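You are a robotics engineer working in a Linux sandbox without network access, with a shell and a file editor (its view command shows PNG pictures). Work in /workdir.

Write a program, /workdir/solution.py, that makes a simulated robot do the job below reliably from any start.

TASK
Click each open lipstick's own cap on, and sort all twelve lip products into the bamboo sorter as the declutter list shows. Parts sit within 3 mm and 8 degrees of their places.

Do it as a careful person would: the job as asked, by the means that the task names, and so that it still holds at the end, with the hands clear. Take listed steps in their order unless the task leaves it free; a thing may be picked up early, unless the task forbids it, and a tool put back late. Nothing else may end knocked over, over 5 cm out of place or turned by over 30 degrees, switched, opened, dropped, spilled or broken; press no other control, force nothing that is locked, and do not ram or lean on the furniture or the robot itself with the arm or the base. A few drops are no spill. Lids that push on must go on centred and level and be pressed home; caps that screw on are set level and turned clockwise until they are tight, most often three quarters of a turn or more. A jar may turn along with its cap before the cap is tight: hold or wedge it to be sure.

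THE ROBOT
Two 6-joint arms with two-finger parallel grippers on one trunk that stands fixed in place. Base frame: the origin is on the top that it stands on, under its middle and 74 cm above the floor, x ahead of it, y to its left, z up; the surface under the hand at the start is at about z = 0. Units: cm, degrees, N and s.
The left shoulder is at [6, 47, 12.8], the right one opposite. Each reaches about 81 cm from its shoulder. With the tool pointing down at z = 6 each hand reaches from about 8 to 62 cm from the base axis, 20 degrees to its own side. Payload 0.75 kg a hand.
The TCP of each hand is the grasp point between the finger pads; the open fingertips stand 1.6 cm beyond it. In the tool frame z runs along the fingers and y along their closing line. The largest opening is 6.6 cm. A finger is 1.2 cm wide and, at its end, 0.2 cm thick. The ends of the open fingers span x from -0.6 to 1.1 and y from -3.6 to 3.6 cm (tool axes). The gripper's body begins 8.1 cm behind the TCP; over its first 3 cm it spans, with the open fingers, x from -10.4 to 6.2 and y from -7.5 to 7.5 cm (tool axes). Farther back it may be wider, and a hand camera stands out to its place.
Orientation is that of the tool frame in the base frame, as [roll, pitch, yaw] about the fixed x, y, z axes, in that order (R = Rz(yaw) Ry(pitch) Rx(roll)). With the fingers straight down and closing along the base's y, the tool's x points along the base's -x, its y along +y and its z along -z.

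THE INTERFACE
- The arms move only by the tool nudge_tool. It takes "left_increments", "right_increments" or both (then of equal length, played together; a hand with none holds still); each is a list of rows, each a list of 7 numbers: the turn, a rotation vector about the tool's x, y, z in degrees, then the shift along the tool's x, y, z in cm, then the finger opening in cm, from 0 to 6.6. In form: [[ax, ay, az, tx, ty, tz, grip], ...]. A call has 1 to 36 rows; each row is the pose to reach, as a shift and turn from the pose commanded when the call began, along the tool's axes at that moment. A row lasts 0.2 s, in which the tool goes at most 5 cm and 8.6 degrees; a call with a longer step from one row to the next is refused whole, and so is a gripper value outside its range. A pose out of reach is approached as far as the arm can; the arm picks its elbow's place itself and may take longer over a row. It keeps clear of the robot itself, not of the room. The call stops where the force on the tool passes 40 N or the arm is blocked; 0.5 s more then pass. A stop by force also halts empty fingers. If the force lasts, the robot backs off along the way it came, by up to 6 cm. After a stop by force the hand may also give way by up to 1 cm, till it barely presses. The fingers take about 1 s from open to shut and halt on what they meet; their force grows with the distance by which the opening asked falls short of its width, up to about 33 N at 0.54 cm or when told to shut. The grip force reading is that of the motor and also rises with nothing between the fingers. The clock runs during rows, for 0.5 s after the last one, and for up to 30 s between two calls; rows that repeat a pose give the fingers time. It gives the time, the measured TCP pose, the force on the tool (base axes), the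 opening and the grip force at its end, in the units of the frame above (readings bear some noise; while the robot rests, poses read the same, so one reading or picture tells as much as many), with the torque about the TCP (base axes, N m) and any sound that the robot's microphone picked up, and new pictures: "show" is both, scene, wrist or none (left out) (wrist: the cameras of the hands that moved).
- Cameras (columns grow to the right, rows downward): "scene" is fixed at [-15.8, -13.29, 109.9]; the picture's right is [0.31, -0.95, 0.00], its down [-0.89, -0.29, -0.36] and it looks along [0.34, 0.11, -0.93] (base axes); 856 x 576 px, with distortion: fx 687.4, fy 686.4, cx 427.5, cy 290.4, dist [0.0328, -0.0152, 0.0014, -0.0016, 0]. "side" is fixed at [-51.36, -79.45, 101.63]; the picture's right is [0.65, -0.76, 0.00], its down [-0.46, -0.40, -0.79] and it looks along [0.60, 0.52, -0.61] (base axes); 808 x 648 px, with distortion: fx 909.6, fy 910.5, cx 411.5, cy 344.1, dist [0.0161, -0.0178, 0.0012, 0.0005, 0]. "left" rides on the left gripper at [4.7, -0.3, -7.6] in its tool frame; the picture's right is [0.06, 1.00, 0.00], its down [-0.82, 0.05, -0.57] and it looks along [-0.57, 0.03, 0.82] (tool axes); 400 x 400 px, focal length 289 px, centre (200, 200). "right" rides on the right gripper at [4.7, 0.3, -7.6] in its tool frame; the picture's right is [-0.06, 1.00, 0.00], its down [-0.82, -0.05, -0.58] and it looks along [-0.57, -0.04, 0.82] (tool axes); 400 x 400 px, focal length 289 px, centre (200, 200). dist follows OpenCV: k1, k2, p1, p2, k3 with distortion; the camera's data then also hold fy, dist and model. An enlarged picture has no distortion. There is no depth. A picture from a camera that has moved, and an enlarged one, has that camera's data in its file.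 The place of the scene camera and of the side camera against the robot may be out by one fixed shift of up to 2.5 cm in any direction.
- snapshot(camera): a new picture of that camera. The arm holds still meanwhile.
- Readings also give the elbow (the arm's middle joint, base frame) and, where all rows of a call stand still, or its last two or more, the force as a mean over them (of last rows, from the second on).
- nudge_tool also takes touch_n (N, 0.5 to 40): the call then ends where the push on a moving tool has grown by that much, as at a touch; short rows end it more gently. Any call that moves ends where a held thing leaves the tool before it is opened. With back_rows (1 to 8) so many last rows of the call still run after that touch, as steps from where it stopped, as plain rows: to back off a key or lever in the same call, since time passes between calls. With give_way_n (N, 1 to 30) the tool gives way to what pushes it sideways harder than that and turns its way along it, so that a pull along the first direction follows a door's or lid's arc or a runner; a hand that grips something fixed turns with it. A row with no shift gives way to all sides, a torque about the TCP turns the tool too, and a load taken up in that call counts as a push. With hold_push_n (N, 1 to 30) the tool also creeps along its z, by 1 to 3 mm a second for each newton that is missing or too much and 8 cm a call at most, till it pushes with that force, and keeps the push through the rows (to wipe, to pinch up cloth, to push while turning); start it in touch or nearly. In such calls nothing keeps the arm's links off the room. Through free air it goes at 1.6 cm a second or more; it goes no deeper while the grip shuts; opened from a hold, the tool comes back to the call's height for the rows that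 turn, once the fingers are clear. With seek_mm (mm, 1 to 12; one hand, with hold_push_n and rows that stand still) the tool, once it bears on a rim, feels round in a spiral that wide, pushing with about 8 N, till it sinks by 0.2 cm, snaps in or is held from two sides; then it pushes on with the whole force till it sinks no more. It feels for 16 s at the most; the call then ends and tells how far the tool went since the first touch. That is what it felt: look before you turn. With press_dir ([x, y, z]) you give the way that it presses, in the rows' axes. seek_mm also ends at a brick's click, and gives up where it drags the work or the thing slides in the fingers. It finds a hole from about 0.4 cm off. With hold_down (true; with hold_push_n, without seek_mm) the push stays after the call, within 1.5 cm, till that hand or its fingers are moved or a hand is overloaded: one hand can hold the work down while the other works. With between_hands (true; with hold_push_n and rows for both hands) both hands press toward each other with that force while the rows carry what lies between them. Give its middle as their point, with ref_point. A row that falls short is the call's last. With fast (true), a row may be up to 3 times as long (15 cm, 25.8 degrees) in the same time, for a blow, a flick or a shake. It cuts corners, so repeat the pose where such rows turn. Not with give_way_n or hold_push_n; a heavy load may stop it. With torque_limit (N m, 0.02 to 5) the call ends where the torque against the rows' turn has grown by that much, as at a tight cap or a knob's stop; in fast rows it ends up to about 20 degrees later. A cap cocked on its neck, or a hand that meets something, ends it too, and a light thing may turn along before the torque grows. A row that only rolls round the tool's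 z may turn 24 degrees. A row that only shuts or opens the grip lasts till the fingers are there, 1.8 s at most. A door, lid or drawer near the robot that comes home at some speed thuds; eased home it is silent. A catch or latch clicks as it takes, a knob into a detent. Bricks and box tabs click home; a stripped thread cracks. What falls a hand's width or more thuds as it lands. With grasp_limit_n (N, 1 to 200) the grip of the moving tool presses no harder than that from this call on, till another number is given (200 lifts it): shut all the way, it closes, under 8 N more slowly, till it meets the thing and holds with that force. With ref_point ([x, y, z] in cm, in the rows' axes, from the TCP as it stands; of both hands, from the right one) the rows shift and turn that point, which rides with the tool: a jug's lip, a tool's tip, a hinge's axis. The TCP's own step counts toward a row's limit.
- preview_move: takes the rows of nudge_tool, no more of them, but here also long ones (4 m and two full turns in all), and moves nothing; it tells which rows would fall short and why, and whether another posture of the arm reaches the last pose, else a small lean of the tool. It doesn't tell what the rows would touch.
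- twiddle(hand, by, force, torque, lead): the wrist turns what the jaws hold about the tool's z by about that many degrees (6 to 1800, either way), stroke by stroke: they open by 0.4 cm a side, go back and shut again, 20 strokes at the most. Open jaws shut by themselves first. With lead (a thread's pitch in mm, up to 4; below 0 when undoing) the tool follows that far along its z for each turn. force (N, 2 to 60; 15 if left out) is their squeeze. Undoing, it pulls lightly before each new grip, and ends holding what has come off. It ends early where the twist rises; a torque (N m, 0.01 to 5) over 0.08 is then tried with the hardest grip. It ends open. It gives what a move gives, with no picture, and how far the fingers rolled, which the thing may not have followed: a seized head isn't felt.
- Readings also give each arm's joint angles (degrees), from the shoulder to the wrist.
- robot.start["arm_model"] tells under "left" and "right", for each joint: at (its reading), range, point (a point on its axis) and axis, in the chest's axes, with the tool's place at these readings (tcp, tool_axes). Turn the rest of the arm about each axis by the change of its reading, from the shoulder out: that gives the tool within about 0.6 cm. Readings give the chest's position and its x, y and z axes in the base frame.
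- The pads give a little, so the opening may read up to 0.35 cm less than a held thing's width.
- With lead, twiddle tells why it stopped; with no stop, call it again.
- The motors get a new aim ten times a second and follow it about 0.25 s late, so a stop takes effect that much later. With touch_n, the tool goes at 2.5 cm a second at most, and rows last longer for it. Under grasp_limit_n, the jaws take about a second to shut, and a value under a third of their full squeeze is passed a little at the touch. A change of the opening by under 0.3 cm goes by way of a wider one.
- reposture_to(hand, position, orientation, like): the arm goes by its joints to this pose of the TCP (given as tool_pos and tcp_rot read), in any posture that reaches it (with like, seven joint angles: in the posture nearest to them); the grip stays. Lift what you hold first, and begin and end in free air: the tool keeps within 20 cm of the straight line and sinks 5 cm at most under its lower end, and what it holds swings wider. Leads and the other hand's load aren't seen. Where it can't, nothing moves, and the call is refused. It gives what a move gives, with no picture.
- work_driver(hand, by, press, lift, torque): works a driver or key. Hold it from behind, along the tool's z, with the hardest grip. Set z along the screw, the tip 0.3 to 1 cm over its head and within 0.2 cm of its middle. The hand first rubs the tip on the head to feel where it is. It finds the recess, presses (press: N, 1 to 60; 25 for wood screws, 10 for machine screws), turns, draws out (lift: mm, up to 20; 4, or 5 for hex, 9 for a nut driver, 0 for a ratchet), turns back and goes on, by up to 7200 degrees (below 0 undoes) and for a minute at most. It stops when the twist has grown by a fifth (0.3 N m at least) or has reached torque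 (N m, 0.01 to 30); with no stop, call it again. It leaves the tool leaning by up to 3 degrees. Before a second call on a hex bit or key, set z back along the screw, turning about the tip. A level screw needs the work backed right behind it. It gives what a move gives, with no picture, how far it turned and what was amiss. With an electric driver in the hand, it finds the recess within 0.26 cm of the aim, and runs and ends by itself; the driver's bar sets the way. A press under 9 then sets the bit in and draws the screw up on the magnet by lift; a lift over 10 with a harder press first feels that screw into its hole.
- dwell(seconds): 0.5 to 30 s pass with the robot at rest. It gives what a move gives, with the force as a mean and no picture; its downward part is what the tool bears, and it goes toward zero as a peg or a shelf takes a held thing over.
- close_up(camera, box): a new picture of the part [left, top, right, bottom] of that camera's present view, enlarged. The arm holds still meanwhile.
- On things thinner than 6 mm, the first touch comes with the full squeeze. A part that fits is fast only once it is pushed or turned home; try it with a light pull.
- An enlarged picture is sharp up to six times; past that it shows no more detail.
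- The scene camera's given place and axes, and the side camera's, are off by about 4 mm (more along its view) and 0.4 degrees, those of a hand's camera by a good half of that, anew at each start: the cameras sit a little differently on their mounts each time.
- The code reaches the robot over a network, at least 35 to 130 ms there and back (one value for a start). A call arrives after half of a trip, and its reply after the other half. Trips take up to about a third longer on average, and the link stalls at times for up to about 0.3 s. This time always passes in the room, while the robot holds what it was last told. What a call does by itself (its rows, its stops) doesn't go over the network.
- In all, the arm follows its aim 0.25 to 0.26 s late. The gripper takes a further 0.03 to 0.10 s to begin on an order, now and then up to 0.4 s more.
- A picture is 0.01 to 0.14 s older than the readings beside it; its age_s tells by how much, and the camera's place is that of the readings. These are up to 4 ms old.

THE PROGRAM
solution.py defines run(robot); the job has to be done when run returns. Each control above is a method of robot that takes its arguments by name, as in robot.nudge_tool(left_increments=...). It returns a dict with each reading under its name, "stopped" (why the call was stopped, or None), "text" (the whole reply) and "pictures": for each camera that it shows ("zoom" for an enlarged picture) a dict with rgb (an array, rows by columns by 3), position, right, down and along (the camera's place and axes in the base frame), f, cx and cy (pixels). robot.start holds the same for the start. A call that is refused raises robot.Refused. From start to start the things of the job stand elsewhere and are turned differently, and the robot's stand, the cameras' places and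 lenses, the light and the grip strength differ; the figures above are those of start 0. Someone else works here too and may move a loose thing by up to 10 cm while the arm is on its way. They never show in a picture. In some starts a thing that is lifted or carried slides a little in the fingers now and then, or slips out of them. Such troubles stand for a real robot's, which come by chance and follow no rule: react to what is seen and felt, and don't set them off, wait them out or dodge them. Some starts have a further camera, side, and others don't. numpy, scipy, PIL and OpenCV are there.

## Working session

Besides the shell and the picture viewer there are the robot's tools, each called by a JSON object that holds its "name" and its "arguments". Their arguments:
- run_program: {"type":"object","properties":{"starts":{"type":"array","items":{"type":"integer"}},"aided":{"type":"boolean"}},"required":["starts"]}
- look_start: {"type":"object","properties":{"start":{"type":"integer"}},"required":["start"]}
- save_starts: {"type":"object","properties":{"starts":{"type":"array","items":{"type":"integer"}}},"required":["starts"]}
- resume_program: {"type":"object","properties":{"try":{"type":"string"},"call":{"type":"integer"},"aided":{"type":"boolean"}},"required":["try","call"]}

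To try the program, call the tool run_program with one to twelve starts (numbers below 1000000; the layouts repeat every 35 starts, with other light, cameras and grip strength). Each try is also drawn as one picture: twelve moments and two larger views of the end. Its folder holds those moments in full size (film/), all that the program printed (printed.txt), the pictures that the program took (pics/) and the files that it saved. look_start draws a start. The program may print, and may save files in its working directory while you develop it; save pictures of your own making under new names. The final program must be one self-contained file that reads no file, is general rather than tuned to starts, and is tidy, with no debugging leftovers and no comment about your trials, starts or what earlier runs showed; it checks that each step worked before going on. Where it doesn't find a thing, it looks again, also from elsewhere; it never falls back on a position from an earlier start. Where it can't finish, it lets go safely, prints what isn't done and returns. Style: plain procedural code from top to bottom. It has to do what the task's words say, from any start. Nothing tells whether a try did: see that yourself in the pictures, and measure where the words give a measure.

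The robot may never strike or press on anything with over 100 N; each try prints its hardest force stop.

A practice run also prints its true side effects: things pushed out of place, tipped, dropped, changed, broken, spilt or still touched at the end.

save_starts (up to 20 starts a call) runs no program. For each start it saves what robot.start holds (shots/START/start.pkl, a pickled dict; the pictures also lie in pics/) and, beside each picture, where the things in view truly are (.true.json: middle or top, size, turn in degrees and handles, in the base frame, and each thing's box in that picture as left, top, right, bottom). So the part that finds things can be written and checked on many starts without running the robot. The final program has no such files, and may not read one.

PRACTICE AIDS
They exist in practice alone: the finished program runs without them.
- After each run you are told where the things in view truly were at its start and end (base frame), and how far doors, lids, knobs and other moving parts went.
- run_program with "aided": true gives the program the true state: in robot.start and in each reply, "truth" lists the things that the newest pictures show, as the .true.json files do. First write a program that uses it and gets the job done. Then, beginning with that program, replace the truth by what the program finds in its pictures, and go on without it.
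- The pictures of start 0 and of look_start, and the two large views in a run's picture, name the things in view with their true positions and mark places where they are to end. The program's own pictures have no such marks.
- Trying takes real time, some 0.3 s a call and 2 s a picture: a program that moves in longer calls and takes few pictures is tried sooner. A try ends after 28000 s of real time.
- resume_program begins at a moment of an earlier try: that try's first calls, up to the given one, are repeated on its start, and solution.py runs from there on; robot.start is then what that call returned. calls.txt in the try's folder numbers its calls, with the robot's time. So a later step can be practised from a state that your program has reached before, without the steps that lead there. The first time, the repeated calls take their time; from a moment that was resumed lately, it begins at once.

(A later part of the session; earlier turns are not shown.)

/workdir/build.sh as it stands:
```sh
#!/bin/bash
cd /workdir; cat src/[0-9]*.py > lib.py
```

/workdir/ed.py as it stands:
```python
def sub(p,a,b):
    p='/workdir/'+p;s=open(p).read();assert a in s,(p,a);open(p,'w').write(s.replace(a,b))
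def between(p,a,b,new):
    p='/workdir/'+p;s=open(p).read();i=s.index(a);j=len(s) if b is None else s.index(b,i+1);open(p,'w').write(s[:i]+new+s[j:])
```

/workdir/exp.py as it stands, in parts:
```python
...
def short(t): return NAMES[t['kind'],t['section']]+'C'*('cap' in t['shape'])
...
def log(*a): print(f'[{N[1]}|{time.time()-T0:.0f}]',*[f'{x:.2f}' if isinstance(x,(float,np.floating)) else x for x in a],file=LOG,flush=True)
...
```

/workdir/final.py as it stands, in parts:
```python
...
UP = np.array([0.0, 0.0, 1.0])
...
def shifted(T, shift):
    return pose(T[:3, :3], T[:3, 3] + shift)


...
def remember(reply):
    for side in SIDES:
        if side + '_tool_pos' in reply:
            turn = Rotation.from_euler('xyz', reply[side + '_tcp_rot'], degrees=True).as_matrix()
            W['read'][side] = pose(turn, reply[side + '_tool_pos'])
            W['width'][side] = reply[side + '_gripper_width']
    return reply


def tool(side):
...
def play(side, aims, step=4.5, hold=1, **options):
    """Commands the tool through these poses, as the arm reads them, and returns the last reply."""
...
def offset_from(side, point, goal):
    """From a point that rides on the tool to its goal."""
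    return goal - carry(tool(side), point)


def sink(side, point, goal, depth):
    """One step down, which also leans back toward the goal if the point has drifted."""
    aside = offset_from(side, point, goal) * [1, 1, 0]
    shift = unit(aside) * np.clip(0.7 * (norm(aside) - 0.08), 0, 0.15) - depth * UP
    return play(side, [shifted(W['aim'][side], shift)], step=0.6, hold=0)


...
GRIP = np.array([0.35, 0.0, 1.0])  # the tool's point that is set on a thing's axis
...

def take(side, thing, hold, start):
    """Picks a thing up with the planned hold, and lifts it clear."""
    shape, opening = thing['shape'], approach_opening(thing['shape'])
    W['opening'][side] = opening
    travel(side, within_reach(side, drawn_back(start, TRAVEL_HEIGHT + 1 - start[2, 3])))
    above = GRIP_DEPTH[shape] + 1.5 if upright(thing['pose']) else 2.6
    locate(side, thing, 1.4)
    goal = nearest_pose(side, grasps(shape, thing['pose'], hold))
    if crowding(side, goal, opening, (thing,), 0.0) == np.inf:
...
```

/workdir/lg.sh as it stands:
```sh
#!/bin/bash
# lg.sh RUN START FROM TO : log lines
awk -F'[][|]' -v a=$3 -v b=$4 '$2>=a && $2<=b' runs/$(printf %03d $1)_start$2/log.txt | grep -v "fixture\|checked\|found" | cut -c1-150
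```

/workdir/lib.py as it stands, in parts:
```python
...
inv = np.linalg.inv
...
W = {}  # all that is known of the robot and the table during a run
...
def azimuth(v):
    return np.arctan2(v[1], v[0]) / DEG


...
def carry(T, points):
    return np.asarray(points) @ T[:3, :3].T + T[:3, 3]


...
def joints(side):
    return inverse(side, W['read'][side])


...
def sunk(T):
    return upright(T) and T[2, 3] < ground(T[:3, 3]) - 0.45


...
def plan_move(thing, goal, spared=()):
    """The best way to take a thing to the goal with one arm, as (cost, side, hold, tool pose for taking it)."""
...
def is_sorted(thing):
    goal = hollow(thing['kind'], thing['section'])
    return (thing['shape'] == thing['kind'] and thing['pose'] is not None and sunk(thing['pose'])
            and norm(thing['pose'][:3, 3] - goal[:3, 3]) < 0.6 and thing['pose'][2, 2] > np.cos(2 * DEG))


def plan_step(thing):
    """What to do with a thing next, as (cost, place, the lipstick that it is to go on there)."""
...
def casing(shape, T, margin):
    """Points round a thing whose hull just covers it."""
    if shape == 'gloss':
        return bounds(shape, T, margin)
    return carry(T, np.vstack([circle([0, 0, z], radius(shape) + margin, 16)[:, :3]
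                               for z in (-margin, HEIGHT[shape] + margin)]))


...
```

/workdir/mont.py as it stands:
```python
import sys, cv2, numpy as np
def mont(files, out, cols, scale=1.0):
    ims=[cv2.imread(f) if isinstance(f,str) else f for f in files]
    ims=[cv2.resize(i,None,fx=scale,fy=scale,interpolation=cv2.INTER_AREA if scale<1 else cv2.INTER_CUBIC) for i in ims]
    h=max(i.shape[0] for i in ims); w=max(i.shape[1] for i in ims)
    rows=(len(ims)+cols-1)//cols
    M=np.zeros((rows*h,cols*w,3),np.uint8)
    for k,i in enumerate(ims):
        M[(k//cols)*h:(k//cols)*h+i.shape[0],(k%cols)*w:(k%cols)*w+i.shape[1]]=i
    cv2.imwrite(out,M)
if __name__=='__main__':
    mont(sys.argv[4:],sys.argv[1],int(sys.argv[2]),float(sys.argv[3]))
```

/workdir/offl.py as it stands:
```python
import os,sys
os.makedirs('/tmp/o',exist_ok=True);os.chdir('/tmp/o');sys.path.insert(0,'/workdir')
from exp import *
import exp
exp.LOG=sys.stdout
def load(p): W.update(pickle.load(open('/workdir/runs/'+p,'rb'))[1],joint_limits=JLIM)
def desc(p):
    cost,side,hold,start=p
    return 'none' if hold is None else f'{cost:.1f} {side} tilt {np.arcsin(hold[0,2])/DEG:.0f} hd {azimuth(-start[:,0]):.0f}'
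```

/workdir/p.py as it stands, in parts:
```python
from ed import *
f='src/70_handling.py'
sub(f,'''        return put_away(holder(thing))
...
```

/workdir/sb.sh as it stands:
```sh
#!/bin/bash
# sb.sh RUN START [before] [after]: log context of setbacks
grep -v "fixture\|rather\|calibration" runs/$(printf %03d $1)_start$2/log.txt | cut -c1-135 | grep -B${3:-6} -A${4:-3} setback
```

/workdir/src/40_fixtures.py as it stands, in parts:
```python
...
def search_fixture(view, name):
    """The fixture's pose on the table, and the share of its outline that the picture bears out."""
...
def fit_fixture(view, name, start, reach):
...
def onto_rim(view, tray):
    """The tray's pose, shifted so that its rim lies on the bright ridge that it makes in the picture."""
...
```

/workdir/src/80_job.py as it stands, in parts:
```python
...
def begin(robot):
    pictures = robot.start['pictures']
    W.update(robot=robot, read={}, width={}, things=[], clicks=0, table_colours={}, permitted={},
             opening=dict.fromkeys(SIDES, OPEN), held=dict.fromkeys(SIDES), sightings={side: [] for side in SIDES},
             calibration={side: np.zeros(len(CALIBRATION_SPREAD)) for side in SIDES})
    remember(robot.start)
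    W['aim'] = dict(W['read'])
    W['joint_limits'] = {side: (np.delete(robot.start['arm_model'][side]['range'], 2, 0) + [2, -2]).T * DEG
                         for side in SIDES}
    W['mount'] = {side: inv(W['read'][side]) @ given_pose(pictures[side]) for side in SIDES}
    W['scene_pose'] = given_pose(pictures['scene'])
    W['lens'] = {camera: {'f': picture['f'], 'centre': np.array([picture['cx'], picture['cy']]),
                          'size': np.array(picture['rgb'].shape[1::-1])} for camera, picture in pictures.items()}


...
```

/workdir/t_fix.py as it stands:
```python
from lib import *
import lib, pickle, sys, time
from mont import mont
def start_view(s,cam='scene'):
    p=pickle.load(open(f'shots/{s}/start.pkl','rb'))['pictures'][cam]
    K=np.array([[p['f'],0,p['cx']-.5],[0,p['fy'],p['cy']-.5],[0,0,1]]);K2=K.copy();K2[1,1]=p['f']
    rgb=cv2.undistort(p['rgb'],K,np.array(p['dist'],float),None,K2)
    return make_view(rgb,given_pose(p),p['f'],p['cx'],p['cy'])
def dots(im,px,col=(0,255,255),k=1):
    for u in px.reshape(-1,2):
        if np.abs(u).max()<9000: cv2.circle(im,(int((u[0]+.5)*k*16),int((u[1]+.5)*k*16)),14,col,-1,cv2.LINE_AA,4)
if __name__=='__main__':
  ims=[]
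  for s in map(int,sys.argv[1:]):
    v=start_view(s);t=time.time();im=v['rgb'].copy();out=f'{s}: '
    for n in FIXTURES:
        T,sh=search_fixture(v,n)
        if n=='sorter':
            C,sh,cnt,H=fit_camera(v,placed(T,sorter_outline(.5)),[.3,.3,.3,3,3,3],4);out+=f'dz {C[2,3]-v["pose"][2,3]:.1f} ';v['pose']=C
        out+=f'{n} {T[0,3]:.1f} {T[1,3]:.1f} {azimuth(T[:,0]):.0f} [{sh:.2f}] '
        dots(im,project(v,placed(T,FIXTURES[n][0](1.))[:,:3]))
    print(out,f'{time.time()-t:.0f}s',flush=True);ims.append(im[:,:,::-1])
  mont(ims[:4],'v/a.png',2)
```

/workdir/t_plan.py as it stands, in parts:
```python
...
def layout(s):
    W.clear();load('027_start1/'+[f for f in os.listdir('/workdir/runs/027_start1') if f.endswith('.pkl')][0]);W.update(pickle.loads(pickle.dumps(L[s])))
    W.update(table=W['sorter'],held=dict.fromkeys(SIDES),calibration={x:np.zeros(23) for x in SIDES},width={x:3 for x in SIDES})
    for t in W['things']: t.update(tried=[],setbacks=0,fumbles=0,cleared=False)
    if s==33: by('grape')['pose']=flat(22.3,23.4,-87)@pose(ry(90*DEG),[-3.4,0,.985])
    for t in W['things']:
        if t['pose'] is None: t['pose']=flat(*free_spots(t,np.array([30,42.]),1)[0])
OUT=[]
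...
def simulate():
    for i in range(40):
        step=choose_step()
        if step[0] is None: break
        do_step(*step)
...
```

View /workdir/v/a.png

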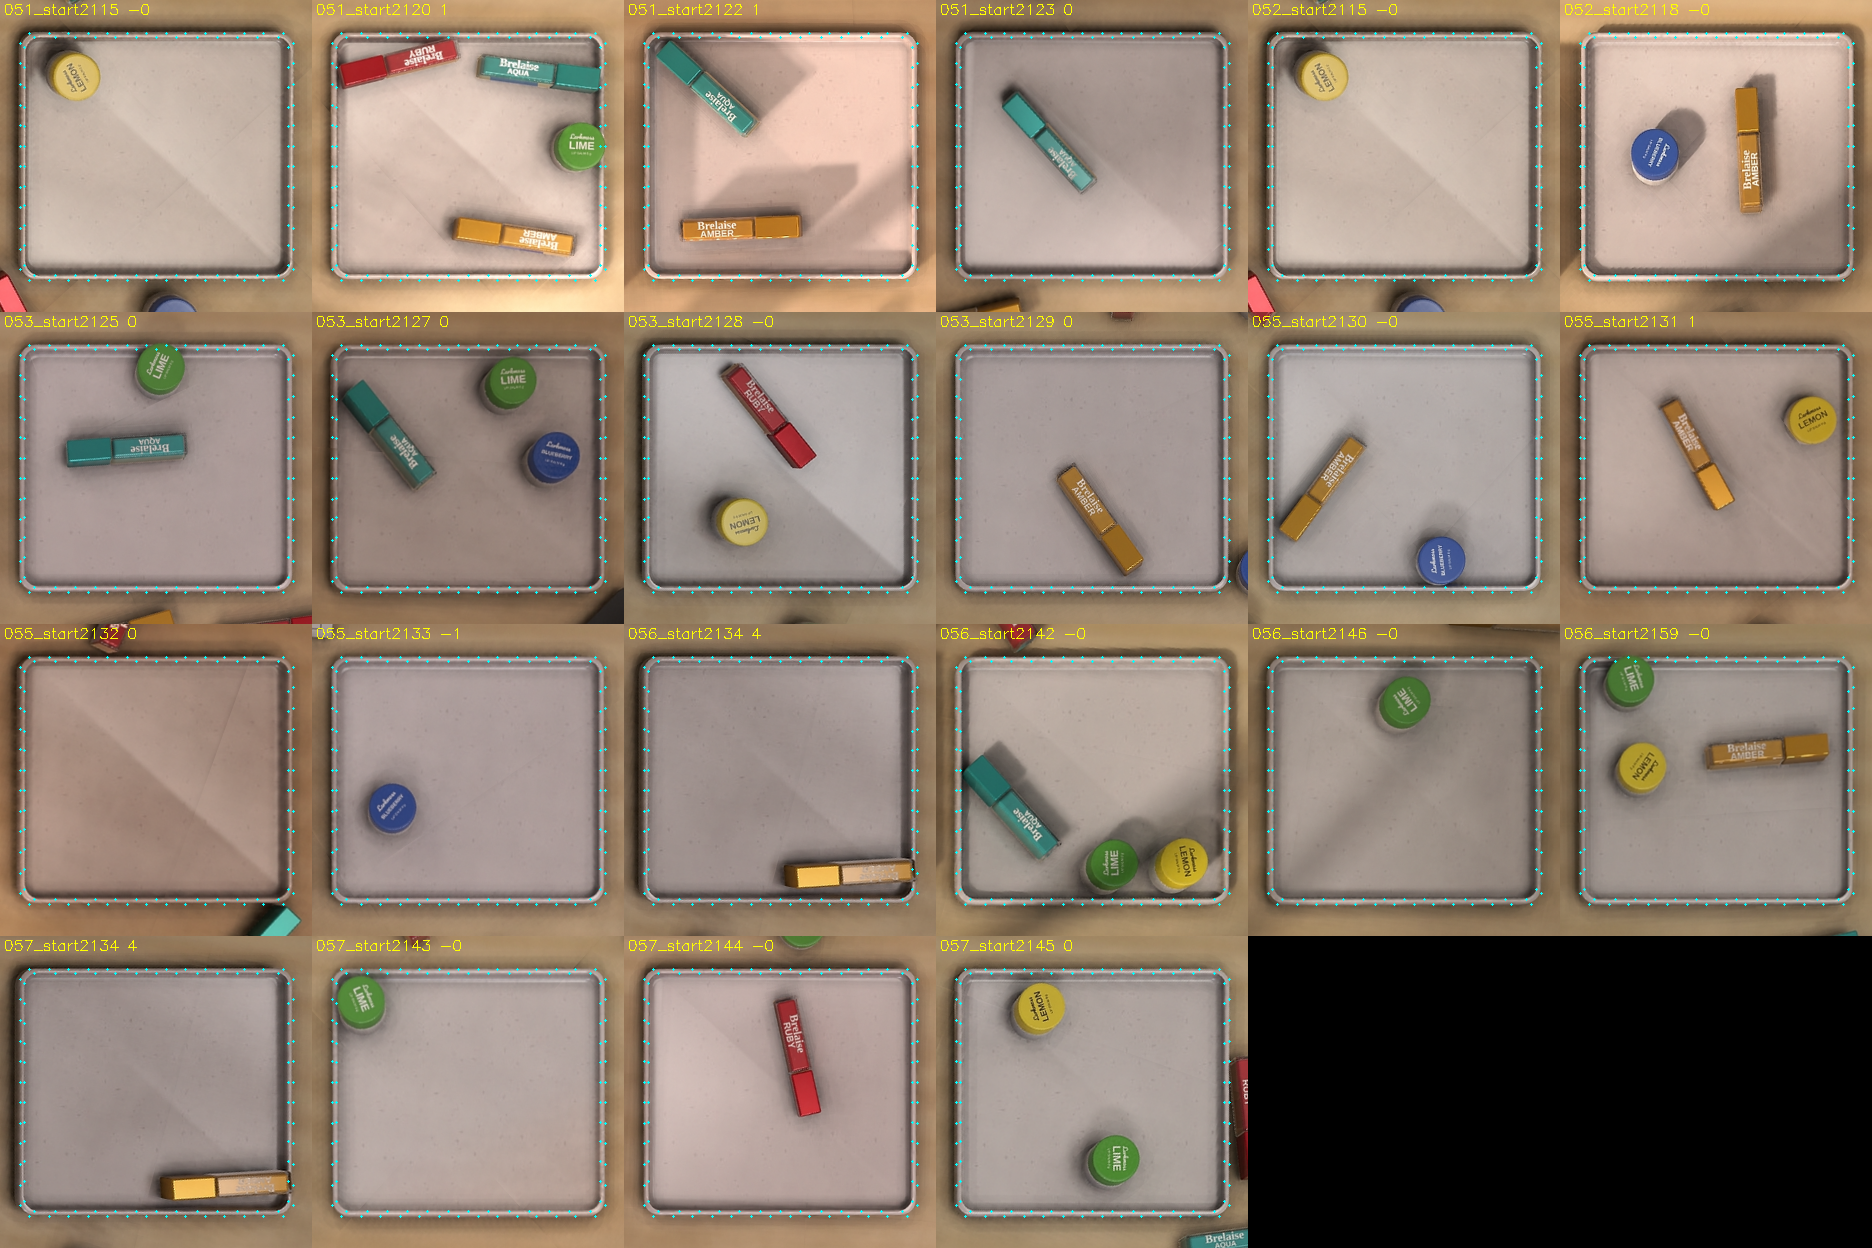

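```bash
cd /workdir && export OMP_NUM_THREADS=1 OPENBLAS_NUM_THREADS=1 && ls *.py | tr '\n' ' '; python3 - <<'E'
import glob,os
seen={}
for r in sorted(glob.glob('/workdir/runs/0*')):
    if glob.glob(r+'/d/survey00*.pkl') and glob.glob(r+'/s[0-9]*.pkl'):
        seen[int(r.split('start')[1])%35]=os.path.basename(r)
print(len(seen),sorted(seen.items()));print([i for i in range(35) if i not in seen])
E
```

```text
an1.py an2.py an3.py base.py chk.py dev.py dm.py ed.py exp.py final.py fit1.py lib.py lib_old.py m1.py m2.py m3.py m4.py mkfinal.py mklay.py mont.py offl.py p.py plot.py prep.py prep2.py solution.py stub_full.py stub_look.py stub_perch.py stub_probe.py t2.py t3.py t5.py t_a.py t_ah.py t_base.py t_cal.py t_col.py t_col2.py t_col3.py t_dr.py t_find.py t_find2.py t_find3.py t_fix.py t_fix2.py t_gv.py t_gz.py t_h.py t_held.py t_id.py t_j5.py t_mem.py t_nf.py t_perch.py t_plan.py t_prof.py t_rd.py t_rd2.py t_ring.py t_sand.py t_sand2.py t_sand3.py t_seat.py t_slip.py t_slip2.py t_slip3.py t_sw.py t_track.py t_track2.py t_wide.py t_wide2.py t_z.py tab.py v1.py wrap.py 26 [(0, '039_start105'), (2, '039_start107'), (4, '038_start1019'), (5, '041_start5'), (7, '056_start2142'), (8, '057_start2143'), (9, '057_start2144'), (10, '057_start2145'), (11, '056_start2146'), (12, '043_start152'), (15, '052_start2115'), (18, '052_start2118'), (20, '051_start2120'), (22, '051_start2122'), (23, '051_start2123'), (24, '056_start2159'), (25, '053_start2125'), (26, '042_start166'), (27, '053_start2127'), (28, '053_start2128'), (29, '053_start2129'), (30, '055_start2130'), (31, '055_start2131'), (32, '055_start2132'), (33, '055_start2133'), (34, '057_start2134')]
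[1, 3, 6, 13, 14, 16, 17, 19, 21]
```

```bash
cd /workdir && export OMP_NUM_THREADS=1 OPENBLAS_NUM_THREADS=1 && cat t_plan.py mklay.py | head -70; ls -d */ ; cat > /tmp/t4.py <<'E'
import sys; sys.path.insert(0,'/workdir')
from offl import *
import glob, lib
lib.permitted=lambda side,T,opening,margin: True
seen={}
for r in sorted(glob.glob('/workdir/runs/0*')):
    if glob.glob(r+'/d/survey00*.pkl') and glob.glob(r+'/s[0-9]*.pkl'):
        seen[int(r.split('start')[1])%35]=r
for lay,r in sorted(seen.items())[int(sys.argv[1])::2]:
    sv=sorted(glob.glob(r+'/d/survey*.pkl'))
    st=sorted(glob.glob(r+'/s[0-9]*.pkl'),key=lambda f:int(os.path.basename(f)[1:-4]))
    load(os.path.relpath(st[0],'/workdir/runs'))
    W.setdefault('table',W['sorter'])
    v=pickle.load(open(sv[0],'rb')); v['log']=np.log(v['rgb'].astype(np.float32)+6)
    T=W['tray']
    for _ in range(2): T=onto_rim(v,fit_fixture(v,'tray',T,6)[0])
    W['tray']=T
    for t in W['things']:
        if t['pose'] is None: continue
        p=np.abs(carry(inv(T),casing(t['shape'],t['pose'],0)))
        rim=np.maximum(p[:,0]-9.5,p[:,1]-10.5)
        if np.abs(rim).min()<1.6:
            t0=time.time();c,place,_=plan_step(t)
            print(lay,short(t),'rim %.1f..%.1f'%(rim.min(),rim.max()),'cost %.1f'%c,None if place is None else ('direct' if sunk(place) else 'stop', desc(plan_move(t,place))),'%.0fs'%(time.time()-t0),flush=True)
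E
(timeout 280 python3 /tmp/t4.py 0 > /tmp/o0.txt 2>&1 &  timeout 280 python3 /tmp/t4.py 1 > /tmp/o1.txt 2>&1; wait); cat /tmp/o0.txt /tmp/o1.txt | sort -n
```

```text
import os,sys
from offl import *
L={**pickle.load(open('/workdir/lay0.pkl','rb')),**pickle.load(open('/workdir/lay1.pkl','rb'))}
def layout(s):
    W.clear();load('027_start1/'+[f for f in os.listdir('/workdir/runs/027_start1') if f.endswith('.pkl')][0]);W.update(pickle.loads(pickle.dumps(L[s])))
    W.update(table=W['sorter'],held=dict.fromkeys(SIDES),calibration={x:np.zeros(23) for x in SIDES},width={x:3 for x in SIDES})
    for t in W['things']: t.update(tried=[],setbacks=0,fumbles=0,cleared=False)
    if s==33: by('grape')['pose']=flat(22.3,23.4,-87)@pose(ry(90*DEG),[-3.4,0,.985])
    for t in W['things']:
        if t['pose'] is None: t['pose']=flat(*free_spots(t,np.array([30,42.]),1)[0])
OUT=[]
def ftake(side,thing,hold,start):
    thing.update(in_hand=inv(hold),pose=None);W['held'][side]=thing
def fset(side,goal):
    t=W['held'][side];W['held'][side]=None;t['pose']=goal
def fclick(side,l):
    c=W['held'][side];W['held'][side]=None;l['shape']=l['kind'];W['things']=[t for t in W['things'] if t is not c]
def ftrace(w,*a):
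    if w=='plan':
        t,cost,side,hold,start,place=a;tilt=round(np.arctan2(hold[0,2],-hold[2,2])/DEG)
        OUT.append(f"{short(t)[:3]+'C'*('cap' in t['shape'])}:{side[0]}{tilt}"+(f'({cost:.0f})' if cost>3 else '')+(f'@{carry(hold,GRIP)[0]:.1f},{carry(hold,GRIP)[2]:.1f}' if t['shape']=='gloss' and abs(carry(hold,GRIP)[0])>1 else '')+(f'lean{np.arcsin(start[2,1])/DEG:.0f}@{hold[0,3]:.1f}' if abs(start[2,1])>.1 else ''))
lib.permitted=lambda *a:True;lib.lay_down=fset;lib.park=lambda s:0;lib.take=ftake;lib.set_down=fset;lib.click_on=fclick;lib.trace=ftrace
def why(side,T,t):
    p=carry(T,hand_points(approach_opening(t['shape'])))
    return f"st {strain(side,T):.1f}/{strain(side,shifted(T,3*UP)):.1f} q {(joints_for(side,T)/DEG).round()} th {room_to_things(p,(t,)):.1f} gr {room_to_ground(p):.1f} fu {room_to_furniture(side,T,hand_points(approach_opening(t['shape']))):.1f} cr {crowding(side,T,approach_opening(t['shape']),(t,)):.1f}"
def simulate():
    for i in range(40):
        step=choose_step()
        if step[0] is None: break
        do_step(*step)
if __name__=='__main__':
  for s in map(int,sys.argv[1:]):
    layout(s);OUT.clear();t0=time.time();simulate()
    print(s,f'{time.time()-t0:.0f}s',len(OUT),' '.join(o for o in OUT if o[-2:] not in('l0','r0') and o[-3:] not in ('l12','r12','l22','r22')),'LEFT',[short(t) for t in W['things'] if not is_sorted(t)],flush=True)
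from t_fix import *
np.set_printoptions(linewidth=200,suppress=True,precision=2)
A=pickle.load(open('allt.pkl','rb'));F=pickle.load(open('fix.pkl','rb'))
NAMES={('slim',0):'slim wine lipstick',('slim',1):'slim sand lipstick',('slim',2):'slim tangerine lipstick',('wide',0):'toffee lipstick',('wide',1):'magenta lipstick',('wide',2):'grape lipstick',('pot',0):'lemon balm pot',('pot',1):'blueberry balm pot',('pot',2):'lime balm pot',('gloss',0):'square aqua gloss',('gloss',1):'square ruby gloss',('gloss',2):'square amber gloss'}
def tname(t): return NAMES[t['kind'],t['section']]+(' cap' if 'cap' in t['shape'] else '')
out={}
for s in range(int(sys.argv[1]),35,2):
    W.clear();v=start_view(s);v['pose']=F[s]['pose'];v['camera']='scene';W.update({k:F[s][k] for k in FIXTURES});W['things']=[];W['table_colours']={};read_list(v);note_colour_cast(v)
    for t in W['things']:
        tr=A[s].get(tname(t))
        if tr and tr['tilt']<20: t['pose']=flat(*tr['centre'][:2],tr['yaw'],tr['foot_top_z'][0]);t['score']=1
    miss=[t for t in W['things'] if t['pose'] is None]
    find_things(v,miss)
    print(s,[(tname(t),None if t['pose'] is None else (round(t['score'],2),middle(t['shape'],t['pose']).round(1).tolist(),upright(t['pose']))) for t in miss],flush=True)
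    out[s]=pickle.loads(pickle.dumps(dict(W)))
pickle.dump(out,open(f'lay{sys.argv[1]}.pkl','wb'))
__pycache__/
pics/
runs/
shots/
src/
src_a.bak/
src_b.bak/
src_e.bak/
start0/
v/
0 blueberry rim -3.8..-0.3 cost 0.7 ('direct', '0.7 right tilt 0 hd 0') 0s
0 lime rim 1.2..4.8 cost 0.1 ('direct', '0.1 right tilt 0 hd 12') 0s
5 aqua rim 1.5..4.1 cost 6.7 ('stop', '2.1 right tilt 0 hd -96') 2s
7 aqua rim -4.4..-0.6 cost 2.4 ('direct', '2.4 right tilt 22 hd 42') 0s
7 lemon rim -4.6..-1.1 cost 4.0 ('direct', '4.0 right tilt 30 hd 72') 0s
7 lime rim -4.6..-1.0 cost 0.5 ('direct', '0.5 right tilt 0 hd 48') 0s
7 ruby rim 0.9..9.5 cost 2.8 ('direct', '2.8 right tilt 30 hd 32') 0s
8 lime rim -3.6..-0.5 cost 0.5 ('direct', '0.5 right tilt 0 hd 36') 0s
10 lemon rim -5.1..-1.5 cost 2.0 ('direct', '2.0 right tilt 22 hd 24') 0s
10 ruby rim 0.5..3.1 cost 4.8 ('direct', '4.8 right tilt 12 hd 6') 1s
15 blueberry rim 1.2..4.9 cost 0.8 ('direct', '0.8 right tilt 0 hd 24') 0s
15 lemon rim -4.8..-1.5 cost 2.0 ('direct', '2.0 right tilt 22 hd 36') 0s
15 ruby rim 1.1..8.3 cost 0.1 ('direct', '0.1 right tilt 0 hd 28') 0s
20 aqua rim -3.3..-0.5 cost 3.2 ('direct', '3.2 right tilt 12 hd 83') 0s
20 lime rim -4.0..-0.4 cost 0.4 ('direct', '0.4 right tilt 0 hd 0') 0s
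20 ruby rim -2.1..-0.3 cost 2.6 ('direct', '2.6 right tilt 0 hd -76') 0s
22 aqua rim -7.8..-0.6 cost 4.6 ('stop', '-0.0 right tilt 0 hd 49') 0s
24 lime rim -3.8..-0.3 cost 0.4 ('direct', '0.4 right tilt 0 hd -0') 0s
25 amber rim 1.3..5.5 cost 0.5 ('direct', '0.5 right tilt 0 hd 106') 0s
25 lime rim -3.9..-0.3 cost 0.1 ('direct', '0.1 right tilt 0 hd 0') 0s
26 lemon rim -4.4..-0.8 cost 4.6 ('stop', '0.1 right tilt 0 hd 12') 0s
26 lime rim -4.8..-1.2 cost 0.1 ('direct', '0.1 right tilt 0 hd 84') 0s
27 aqua rim -7.9..-1.0 cost 2.7 ('direct', '2.7 right tilt 22 hd 38') 0s
27 lime rim -5.0..-1.4 cost 0.0 ('direct', '0.0 right tilt 0 hd 12') 0s
28 ruby rim -9.2..-1.3 cost 1.0 ('direct', '1.0 right tilt 0 hd 39') 0s
29 amber rim -9.1..-1.4 cost 0.1 ('direct', '0.1 right tilt 0 hd 35') 0s
29 blueberry rim 0.7..4.4 cost 1.6 ('direct', '1.6 right tilt 12 hd 72') 0s
30 amber rim -7.6..-0.9 cost 0.3 ('direct', '0.3 right tilt 0 hd -36') 0s
30 blueberry rim -4.2..-0.5 cost 0.6 ('direct', '0.6 right tilt 12 hd 12') 0s
30 ruby rim 1.5..9.8 cost 1.2 ('direct', '1.2 right tilt 12 hd -37') 0s
31 lemon rim -5.2..-1.6 cost 3.6 ('direct', '3.6 right tilt 30 hd -12') 0s
32 aqua rim 0.2..7.9 cost 5.4 ('stop', '0.8 right tilt 0 hd -43') 0s
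32 ruby rim 0.4..9.3 cost 1.2 ('direct', '1.2 right tilt 0 hd -25') 0s
34 amber rim -2.9..-0.4 cost 2.5 ('direct', '2.5 right tilt 0 hd 97') 0s
```

```bash
cd /workdir && export OMP_NUM_THREADS=1 OPENBLAS_NUM_THREADS=1 && sed -n 1,14p t_fix.py; cat > /tmp/t5.py <<'E'
import sys,os; sys.path.insert(0,'/workdir')
from t_plan import *
import t_plan
os.chdir('/workdir')
from t_fix import start_view
F=pickle.load(open('/workdir/fix.pkl','rb'))
for s in map(int,sys.argv[1:]):
    v=start_view(s);v['pose']=F[s]['pose'];v['camera']='scene'
    layout(s);OUT.clear();t0=time.time()
    T,sh=search_fixture(v,'tray');T=onto_rim(v,T);old=W['tray'];W['tray']=T
    simulate()
    print(s,round(sh,2),old[:2,3],T[:2,3],round(azimuth(T[:3,0])),f'{time.time()-t0:.0f}s',len(OUT),' '.join(o for o in OUT if o[-2:] not in('l0','r0') and o[-3:] not in ('l12','r12','l22','r22')),'LEFT',[short(t) for t in W['things'] if not is_sorted(t)],flush=True)
E
(timeout 280 python3 /tmp/t5.py 1 3 6 13 14 > /tmp/o0.txt 2>&1 &  timeout 280 python3 /tmp/t5.py 16 17 19 21 > /tmp/o1.txt 2>&1; wait); cat /tmp/o0.txt /tmp/o1.txt | sort -n; ./lg.sh 57 2145 824 856 | cut -c1-200; ./sb.sh 57 2134 5 2 | cut -c1-200 | head -60
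```

```text
from lib import *
import lib, pickle, sys, time
from mont import mont
def start_view(s,cam='scene'):
    p=pickle.load(open(f'shots/{s}/start.pkl','rb'))['pictures'][cam]
    K=np.array([[p['f'],0,p['cx']-.5],[0,p['fy'],p['cy']-.5],[0,0,1]]);K2=K.copy();K2[1,1]=p['f']
    rgb=cv2.undistort(p['rgb'],K,np.array(p['dist'],float),None,K2)
    return make_view(rgb,given_pose(p),p['f'],p['cx'],p['cy'])
def dots(im,px,col=(0,255,255),k=1):
    for u in px.reshape(-1,2):
        if np.abs(u).max()<9000: cv2.circle(im,(int((u[0]+.5)*k*16),int((u[1]+.5)*k*16)),14,col,-1,cv2.LINE_AA,4)
if __name__=='__main__':
  ims=[]
  for s in map(int,sys.argv[1:]):
1 0.46 [ 41.44 -24.28] [ 35.01 -30.7 ] 0 3s 21 tan:l30 LEFT []
3 0.79 [ 35.63 -31.  ] [ 35.23 -30.74] 0 3s 20 gra:r37(5) tan:l30 LEFT []
6 0.74 [ 36.37 -34.62] [ 35.88 -35.07] -1 2s 19 aqu:r22(3) lem:r30(4) tan:l37(5) LEFT []
13 0.66 [ 31.49 -35.36] [ 30.84 -35.24] 1 3s 19 sanC:l30(3) lem:r22(3) tan:l30(4) LEFT []
14 0.82 [ 36.28 -28.81] [ 35.87 -29.27] 0 2s 19 aqu:r37(6) tan:l30 LEFT []
16 0.59 [ 35.46 -30.7 ] [ 35.14 -30.74] 0 7s 21 rub:r30(6)@-2.0,1.7 tan:l30 LEFT []
17 0.88 [ 35.39 -30.6 ] [ 35.25 -30.76] 0 2s 20 tan:l30 LEFT []
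19 0.59 [ 35.85 -30.41] [ 35.23 -30.76] 0 2s 20 gra:r30(3) tan:l30 LEFT []
21 0.85 [ 30.57 -30.44] [ 30.19 -30.86] 0 4s 19 graC:l30(5) aqu:r30(4) tof:l-12 LEFT []
[824|1963] == plan aqua 17.48 right tilt 12.00 heading 91.93 [ 19.93 -49.12   2.48] -> [25.54 11.    2.35]
[826|1982] locate aqua 0.80 0.62 [ 18.86 -47.32  -0.  ] moved [-0.09  0.04 -0.  ]
[829|1988] locate aqua 0.79 0.62 [ 18.85 -47.31  -0.  ] moved [-0.01  0.02 -0.  ]
[831|1994] grip [-0.13  0.03 -0.08] [-0.19  0.01  0.03]
[832|1998] width 1.89
[834|2003] held aqua 0.69 0.42 change [ 0.7   2.4   0.54  0.01  0.04 -0.04]
[835|2005] held aqua 0.65 0.47 change [0.36 1.16 0.59 0.   0.05 0.04]
[836|2008] held aqua 0.71 0.43 change [1.55 0.09 0.13 0.01 0.04 0.05]
[839|2033] held aqua 0.59 0.55 change [-0.12 -1.34  0.14 -0.02  0.02  0.18]
[840|2034] held aqua 0.57 0.61 change [ 0.09 -2.13  0.12 -0.03  0.03  0.29]
[841|2036] held aqua 0.60 0.62 change [-0.28 -0.25  0.07  0.02 -0.    0.  ]
[841|2036] askew [-1.61 -0.59  0.19]
[842|2037] hollow [ 0.    0.02 -0.31 -0.01 -0.01  0.17] 0.85 196
[845|2044] held aqua 0.59 0.63 change [ 0.38  0.2  -0.16 -0.01  0.    0.  ]
[846|2045] held aqua 0.58 0.61 change [ 0.18  0.75 -0.04 -0.01  0.    0.02]
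[847|2046] held aqua 0.62 0.62 change [ 0.44 -0.54 -0.14  0.   -0.   -0.02]
[847|2047] lined up [-0.01  0.    0.04] 1.38
[848|2047] hollow [ 0.01  0.02 -0.16  0.   -0.03  0.21] 0.91 140
[849|2049] push [ 0.01 -0.03 -0.75] 0.00
[850|2050] push [-0.02 -0.07 -0.32] 0.00
[851|2052] push [ 0.01 -0.17 -0.17] 0.15
[852|2055] push [ 0.33 -0.2   0.14] 0.05
[853|2056] held aqua 0.62 0.73 change [ 0.19 -0.53 -0.09 -0.04  0.   -0.02]
[853|2056] down [ 0.33 -0.26  0.09] 2.25
[856|2061] locate aqua 0.79 0.74 [25.52 10.94  2.56] moved [-0.02 -0.03  0.  ]
[856|2061] == plan aqua 2.89 left tilt 12.00 heading -90.93 [25.53 11.61  5.22] -> [25.54 11.    2.35]
[332|700] push [-0.07 -0.29 -0.46] 0.33
[333|701] push [-0.07 -0.33 -0.46] 0.74
[335|703] held aqua 0.74 0.66 change [ 0.31 -0.69 -0.16  0.1   0.01 -0.17]
[335|703] down [-0.08 -0.22 -0.59] 2.78
[337|706] held aqua 0.75 0.79 change [-0.89 -2.41  0.22 -0.11 -0.02  0.03]
[337|706] setback the KEEP gloss cannot be brought to its place as it is held
[342|713] held aqua 0.80 0.82 change [ 0.48 -1.05 -0.02 -0.02  0.01  0.09]
[351|732] checked aqua:held
--
[710|1747] locate tangerine 0.96 0.62 [35.23 33.09  0.7 ] moved [-0.12  0.03 -0.  ]
[712|1749] locate tangerine 0.96 0.72 [35.18 33.14  0.7 ] moved [-0.05  0.05 -0.  ]
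[715|1755] grip [-0.02  0.12 -0.1 ] [ 0.23 -0.77  0.29]
[716|1758] width 1.26
[718|1761] held tangerine 0.55 0.66 change [-0.57 -4.64  0.4   0.01 -0.01  0.01]
[718|1761] setback the GIVE AWAY slim lipstick cannot be brought to its place as it is held
[721|1769] held tangerine 0.71 0.68 change [-0.01  1.86  0.01 -0.08 -0.01  0.18]
[732|1796] checked tangerine:held
--
[772|1913] push [ 0.06 -0.22 -2.18] 0.00
[773|1915] push [-0.01 -0.08 -2.33] 0.58
[775|1918] held tangerine 0.86 0.85 change [ 0.08  0.21 -0.05 -0.01  0.    0.01]
[775|1918] down [-0.   -0.04 -3.07] 0.50
[777|1922] held tangerine 0.86 0.80 change [ 0.08 -0.21 -0.05  0.01  0.   -0.01]
[777|1922] setback the GIVE AWAY slim lipstick cannot be brought to its place as it is held
[780|1929] held tangerine 0.86 0.78 change [-0.12  0.27  0.07 -0.02 -0.01  0.02]
[791|1969] checked tangerine:held
```

```bash
cd /workdir && python3 - <<'E'
import glob,numpy as np
R=[]
for f in sorted(glob.glob('runs/0[45]*/joints.txt')):
    L=[l.split() for l in open(f)]
    for i,l in enumerate(L):
        if l[2]=='sink' and L[i-1][2]=='close_in':
            j=i
            while j<len(L) and L[j][2]=='sink': j+=1
            if j<len(L) and j-i<=2 and L[j][2]=='set_opening' and float(L[j][-1])<float(l[-1])+0.01:
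                R.append((float(l[-2])-float(L[i-1][-2]),float(L[j-1][-2])-float(L[i-1][-2]),float(L[j][-2]),j-i,f[5:-11],l[0],float(L[i-1][-2])))
a=np.array([r[:4]+r[6:] for r in R]);print(len(a),np.percentile(a,[1,10,50,90,99,100],axis=0).round(1),(a[:,3]==2).mean())
for r in sorted(R,key=lambda r:-max(r[:3]))[:22]: print([round(x,1) if isinstance(x,float) else x for x in r])
E
grep -h "force on the tool" runs/05*/log.txt | grep setback | cut -c1-110; grep -l "force on the tool" runs/05*/log.txt
```

```text
627 [[-1.5 -1.5  0.8  1.   1.3]
 [-0.9 -0.9  2.6  1.   2. ]
 [ 0.   0.   4.6  1.   2.7]
 [ 0.9  0.9  6.7  1.   3.5]
 [ 2.2  2.6  8.9  2.   4. ]
 [17.9 35.  35.2  2.   4.7]] 0.05263157894736842
[15.3, 27.3, 35.2, 2, '043_start150', '351', 3.0]
[17.9, 35.0, 7.5, 2, '057_start2145', '323', 2.6]
[-1.4, -1.4, 9.8, 1, '056_start2134', '134', 3.4]
[-0.3, -0.3, 9.4, 1, '051_start2115', '122', 2.8]
[-0.2, -0.2, 9.3, 1, '057_start2143', '711', 2.4]
[0.5, 1.6, 9.2, 2, '055_start2132', '170', 1.1]
[0.5, 0.5, 9.0, 1, '053_start2125', '370', 1.8]
[0.8, 0.8, 9.0, 1, '056_start2159', '365', 2.6]
[-0.3, -0.3, 8.8, 1, '055_start2131', '144', 3.4]
[0.0, 0.0, 8.7, 1, '052_start2115', '268', 2.8]
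[0.2, 0.2, 8.7, 1, '053_start2128', '360', 2.5]
[0.6, 0.6, 8.6, 1, '051_start2120', '332', 2.5]
[0.0, 0.0, 8.5, 1, '043_start149', '933', 3.3]
[1.1, 1.1, 8.5, 1, '055_start2131', '366', 2.5]
[0.4, 0.4, 8.5, 1, '056_start2146', '268', 2.8]
[-0.1, -0.1, 8.4, 1, '056_start2142', '235', 2.5]
[0.4, 0.4, 8.4, 1, '057_start2134', '401', 3.1]
[0.5, 0.5, 8.3, 1, '043_start147', '328', 2.0]
[1.2, 1.2, 8.3, 1, '051_start2115', '151', 2.6]
[-0.6, -0.6, 8.2, 1, '051_start2115', '211', 2.4]
[0.6, 0.6, 8.2, 1, '053_start2127', '302', 3.3]
[0.1, 0.1, 8.2, 1, '057_start2144', '430', 3.0]
[358|833] setback stopped in row 1 (left hand): the force on the tool passed its limit at 40 N (the readings a
[325|601] setback stopped in row 1 (right hand): the force on the tool passed its limit at 46 N (the readings 
[347|645] setback stopped in row 1 (right hand): the force on the tool passed its limit at 52 N (the readings 
runs/056_start2146/log.txt
runs/057_start2145/log.txt
```

```bash
cd /workdir && python3 - <<'E'
from ed import sub
sub('src/20_motion.py',"""            W['width'][side] = reply[side + '_gripper_width']
""","""            W['width'][side] = reply[side + '_gripper_width']
        if side + '_contact_force' in reply:
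            W['push'][side] = reply[side + '_contact_force'][2]
""")
sub('src/80_job.py',"read={}, width={}, things","read={}, width={}, push={}, things")
sub('src/70_handling.py',"""    for _ in range(2):
        if offset_from(side, GRIP, target)[2] < -0.15:
            sink(side, GRIP, target, -offset_from(side, GRIP, target)[2])
""","""    come_down(side, target)
""")
sub('src/70_handling.py',"""def take(side, thing""",'''def come_down(side, target):
    """Sinks the open hand till its grip is at the target. It eases off if the fingers meet something first."""
    unloaded = W['push'][side]
    for _ in range(2):
        if offset_from(side, GRIP, target)[2] < -0.15:
            sink(side, GRIP, target, -offset_from(side, GRIP, target)[2])
        if W['push'][side] > unloaded + 9:
            play(side, [shifted(W['aim'][side], (0.1 - offset_from(side, GRIP, target)[2]) * UP)], hold=0)
            return


def take(side, thing''')
E
./build.sh; python3 mkfinal.py; cp final.py solution.py; python3 -m pyflakes solution.py 2>&1 | head; python3 -c "import ast;ast.parse(open('solution.py').read())"; awk 'length>120' solution.py | wc -l; diff v_e.py.bak solution.py; grep -n "trace" solution.py; python3 -c "
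import pickle;d=pickle.load(open('shots/0/start.pkl','rb'));print(d['left_contact_force'],type(d['left_contact_force']))"; grep -rh "contact_force" runs/00[1-9]*/printed.txt | cut -c1-200 | sort | uniq | grep -v "^\(left\|right\)_contact_force: \[[-0-9., ]*\]$" | head -5
```

```text
undefined set() lines 2303 long 0
python3.13: No module named pyflakes
0
171a172,173
>         if side + '_contact_force' in reply:
>             W['push'][side] = reply[side + '_contact_force'][2]
462c464
< FOOTPRINT = {'sorter': (8.2, 19.5), 'rack': (7.5, 9.0), 'tray': (8.9, 9.9)}  # half sizes
---
> FOOTPRINT = {'sorter': (8.2, 19.5), 'rack': (7.5, 9.0), 'tray': (9.5, 10.5)}  # half sizes
498,499c500,501
< def tray_outline(step):
<     return rectangle([0, 0, TRAY_RIM], 8.9, 9.9, step / 2)
---
> def tray_outline(step, insets=(0, 0.37)):
>     return np.vstack([rectangle([0, 0, TRAY_RIM], 9.5 - inset, 10.5 - inset, step) for inset in insets])
564a567,575
> def onto_rim(view, tray):
>     """The tray's pose, shifted so that its rim lies on the bright ridge that it makes in the picture."""
>     steps = np.arange(-0.8, 0.81, 0.05)
>     shifts = np.stack(np.meshgrid(steps, steps, 0), -1).reshape(-1, 1, 3)
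>     rings = (placed(tray, tray_outline(0.5, [inset]))[:, :3] for inset in (-0.15, 0.18, 0.5))
>     outside, top, inside = (sample(view['log'], project(view, ring + shifts)).mean((1, 2)) for ring in rings)
>     return shifted(tray, shifts[(2 * top - outside - inside).argmax(), 0])
> 
> 
1320c1331
<     gaps += [overshoot(np.abs(rim + 0.3) - 0.45, z - TRAY_RIM).min(), overshoot(rim, z - TRAY_FLOOR).min()]
---
>     gaps += [overshoot(np.abs(rim + 0.22) - 0.28, z - TRAY_RIM).min(), overshoot(rim, z - TRAY_FLOOR).min()]
1776a1788,1798
> def come_down(side, target):
>     """Sinks the open hand till its grip is at the target. It eases off if the fingers meet something first."""
>     unloaded = W['push'][side]
>     for _ in range(2):
>         if offset_from(side, GRIP, target)[2] < -0.15:
>             sink(side, GRIP, target, -offset_from(side, GRIP, target)[2])
>         if W['push'][side] > unloaded + 9:
>             play(side, [shifted(W['aim'][side], (0.1 - offset_from(side, GRIP, target)[2]) * UP)], hold=0)
>             return
> 
> 
1792,1794c1814
<     for _ in range(2):
<         if offset_from(side, GRIP, target)[2] < -0.15:
<             sink(side, GRIP, target, -offset_from(side, GRIP, target)[2])
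---
>     come_down(side, target)
2067c2087
<     W.update(robot=robot, read={}, width={}, things=[], clicks=0, table_colours={}, permitted={},
---
>     W.update(robot=robot, read={}, width={}, push={}, things=[], clicks=0, table_colours={}, permitted={},
2105a2126
>     W['tray'] = onto_rim(view, W['tray'])
1785:    return max(poses, key=lambda T: np.trace(T[:3, :3].T @ tool(side)[:3, :3]))
[0.6, -0.1, -0.4] <class 'list'>
dict_keys(['stopped', 'text', 'time_s', 'left_tool_pos', 'left_tcp_rot', 'left_contact_force', 'left_ft_torque', 'left_gripper_width', 'left_grasp_force', 'left_joint angles', 'left_elbow', 'right_too
```

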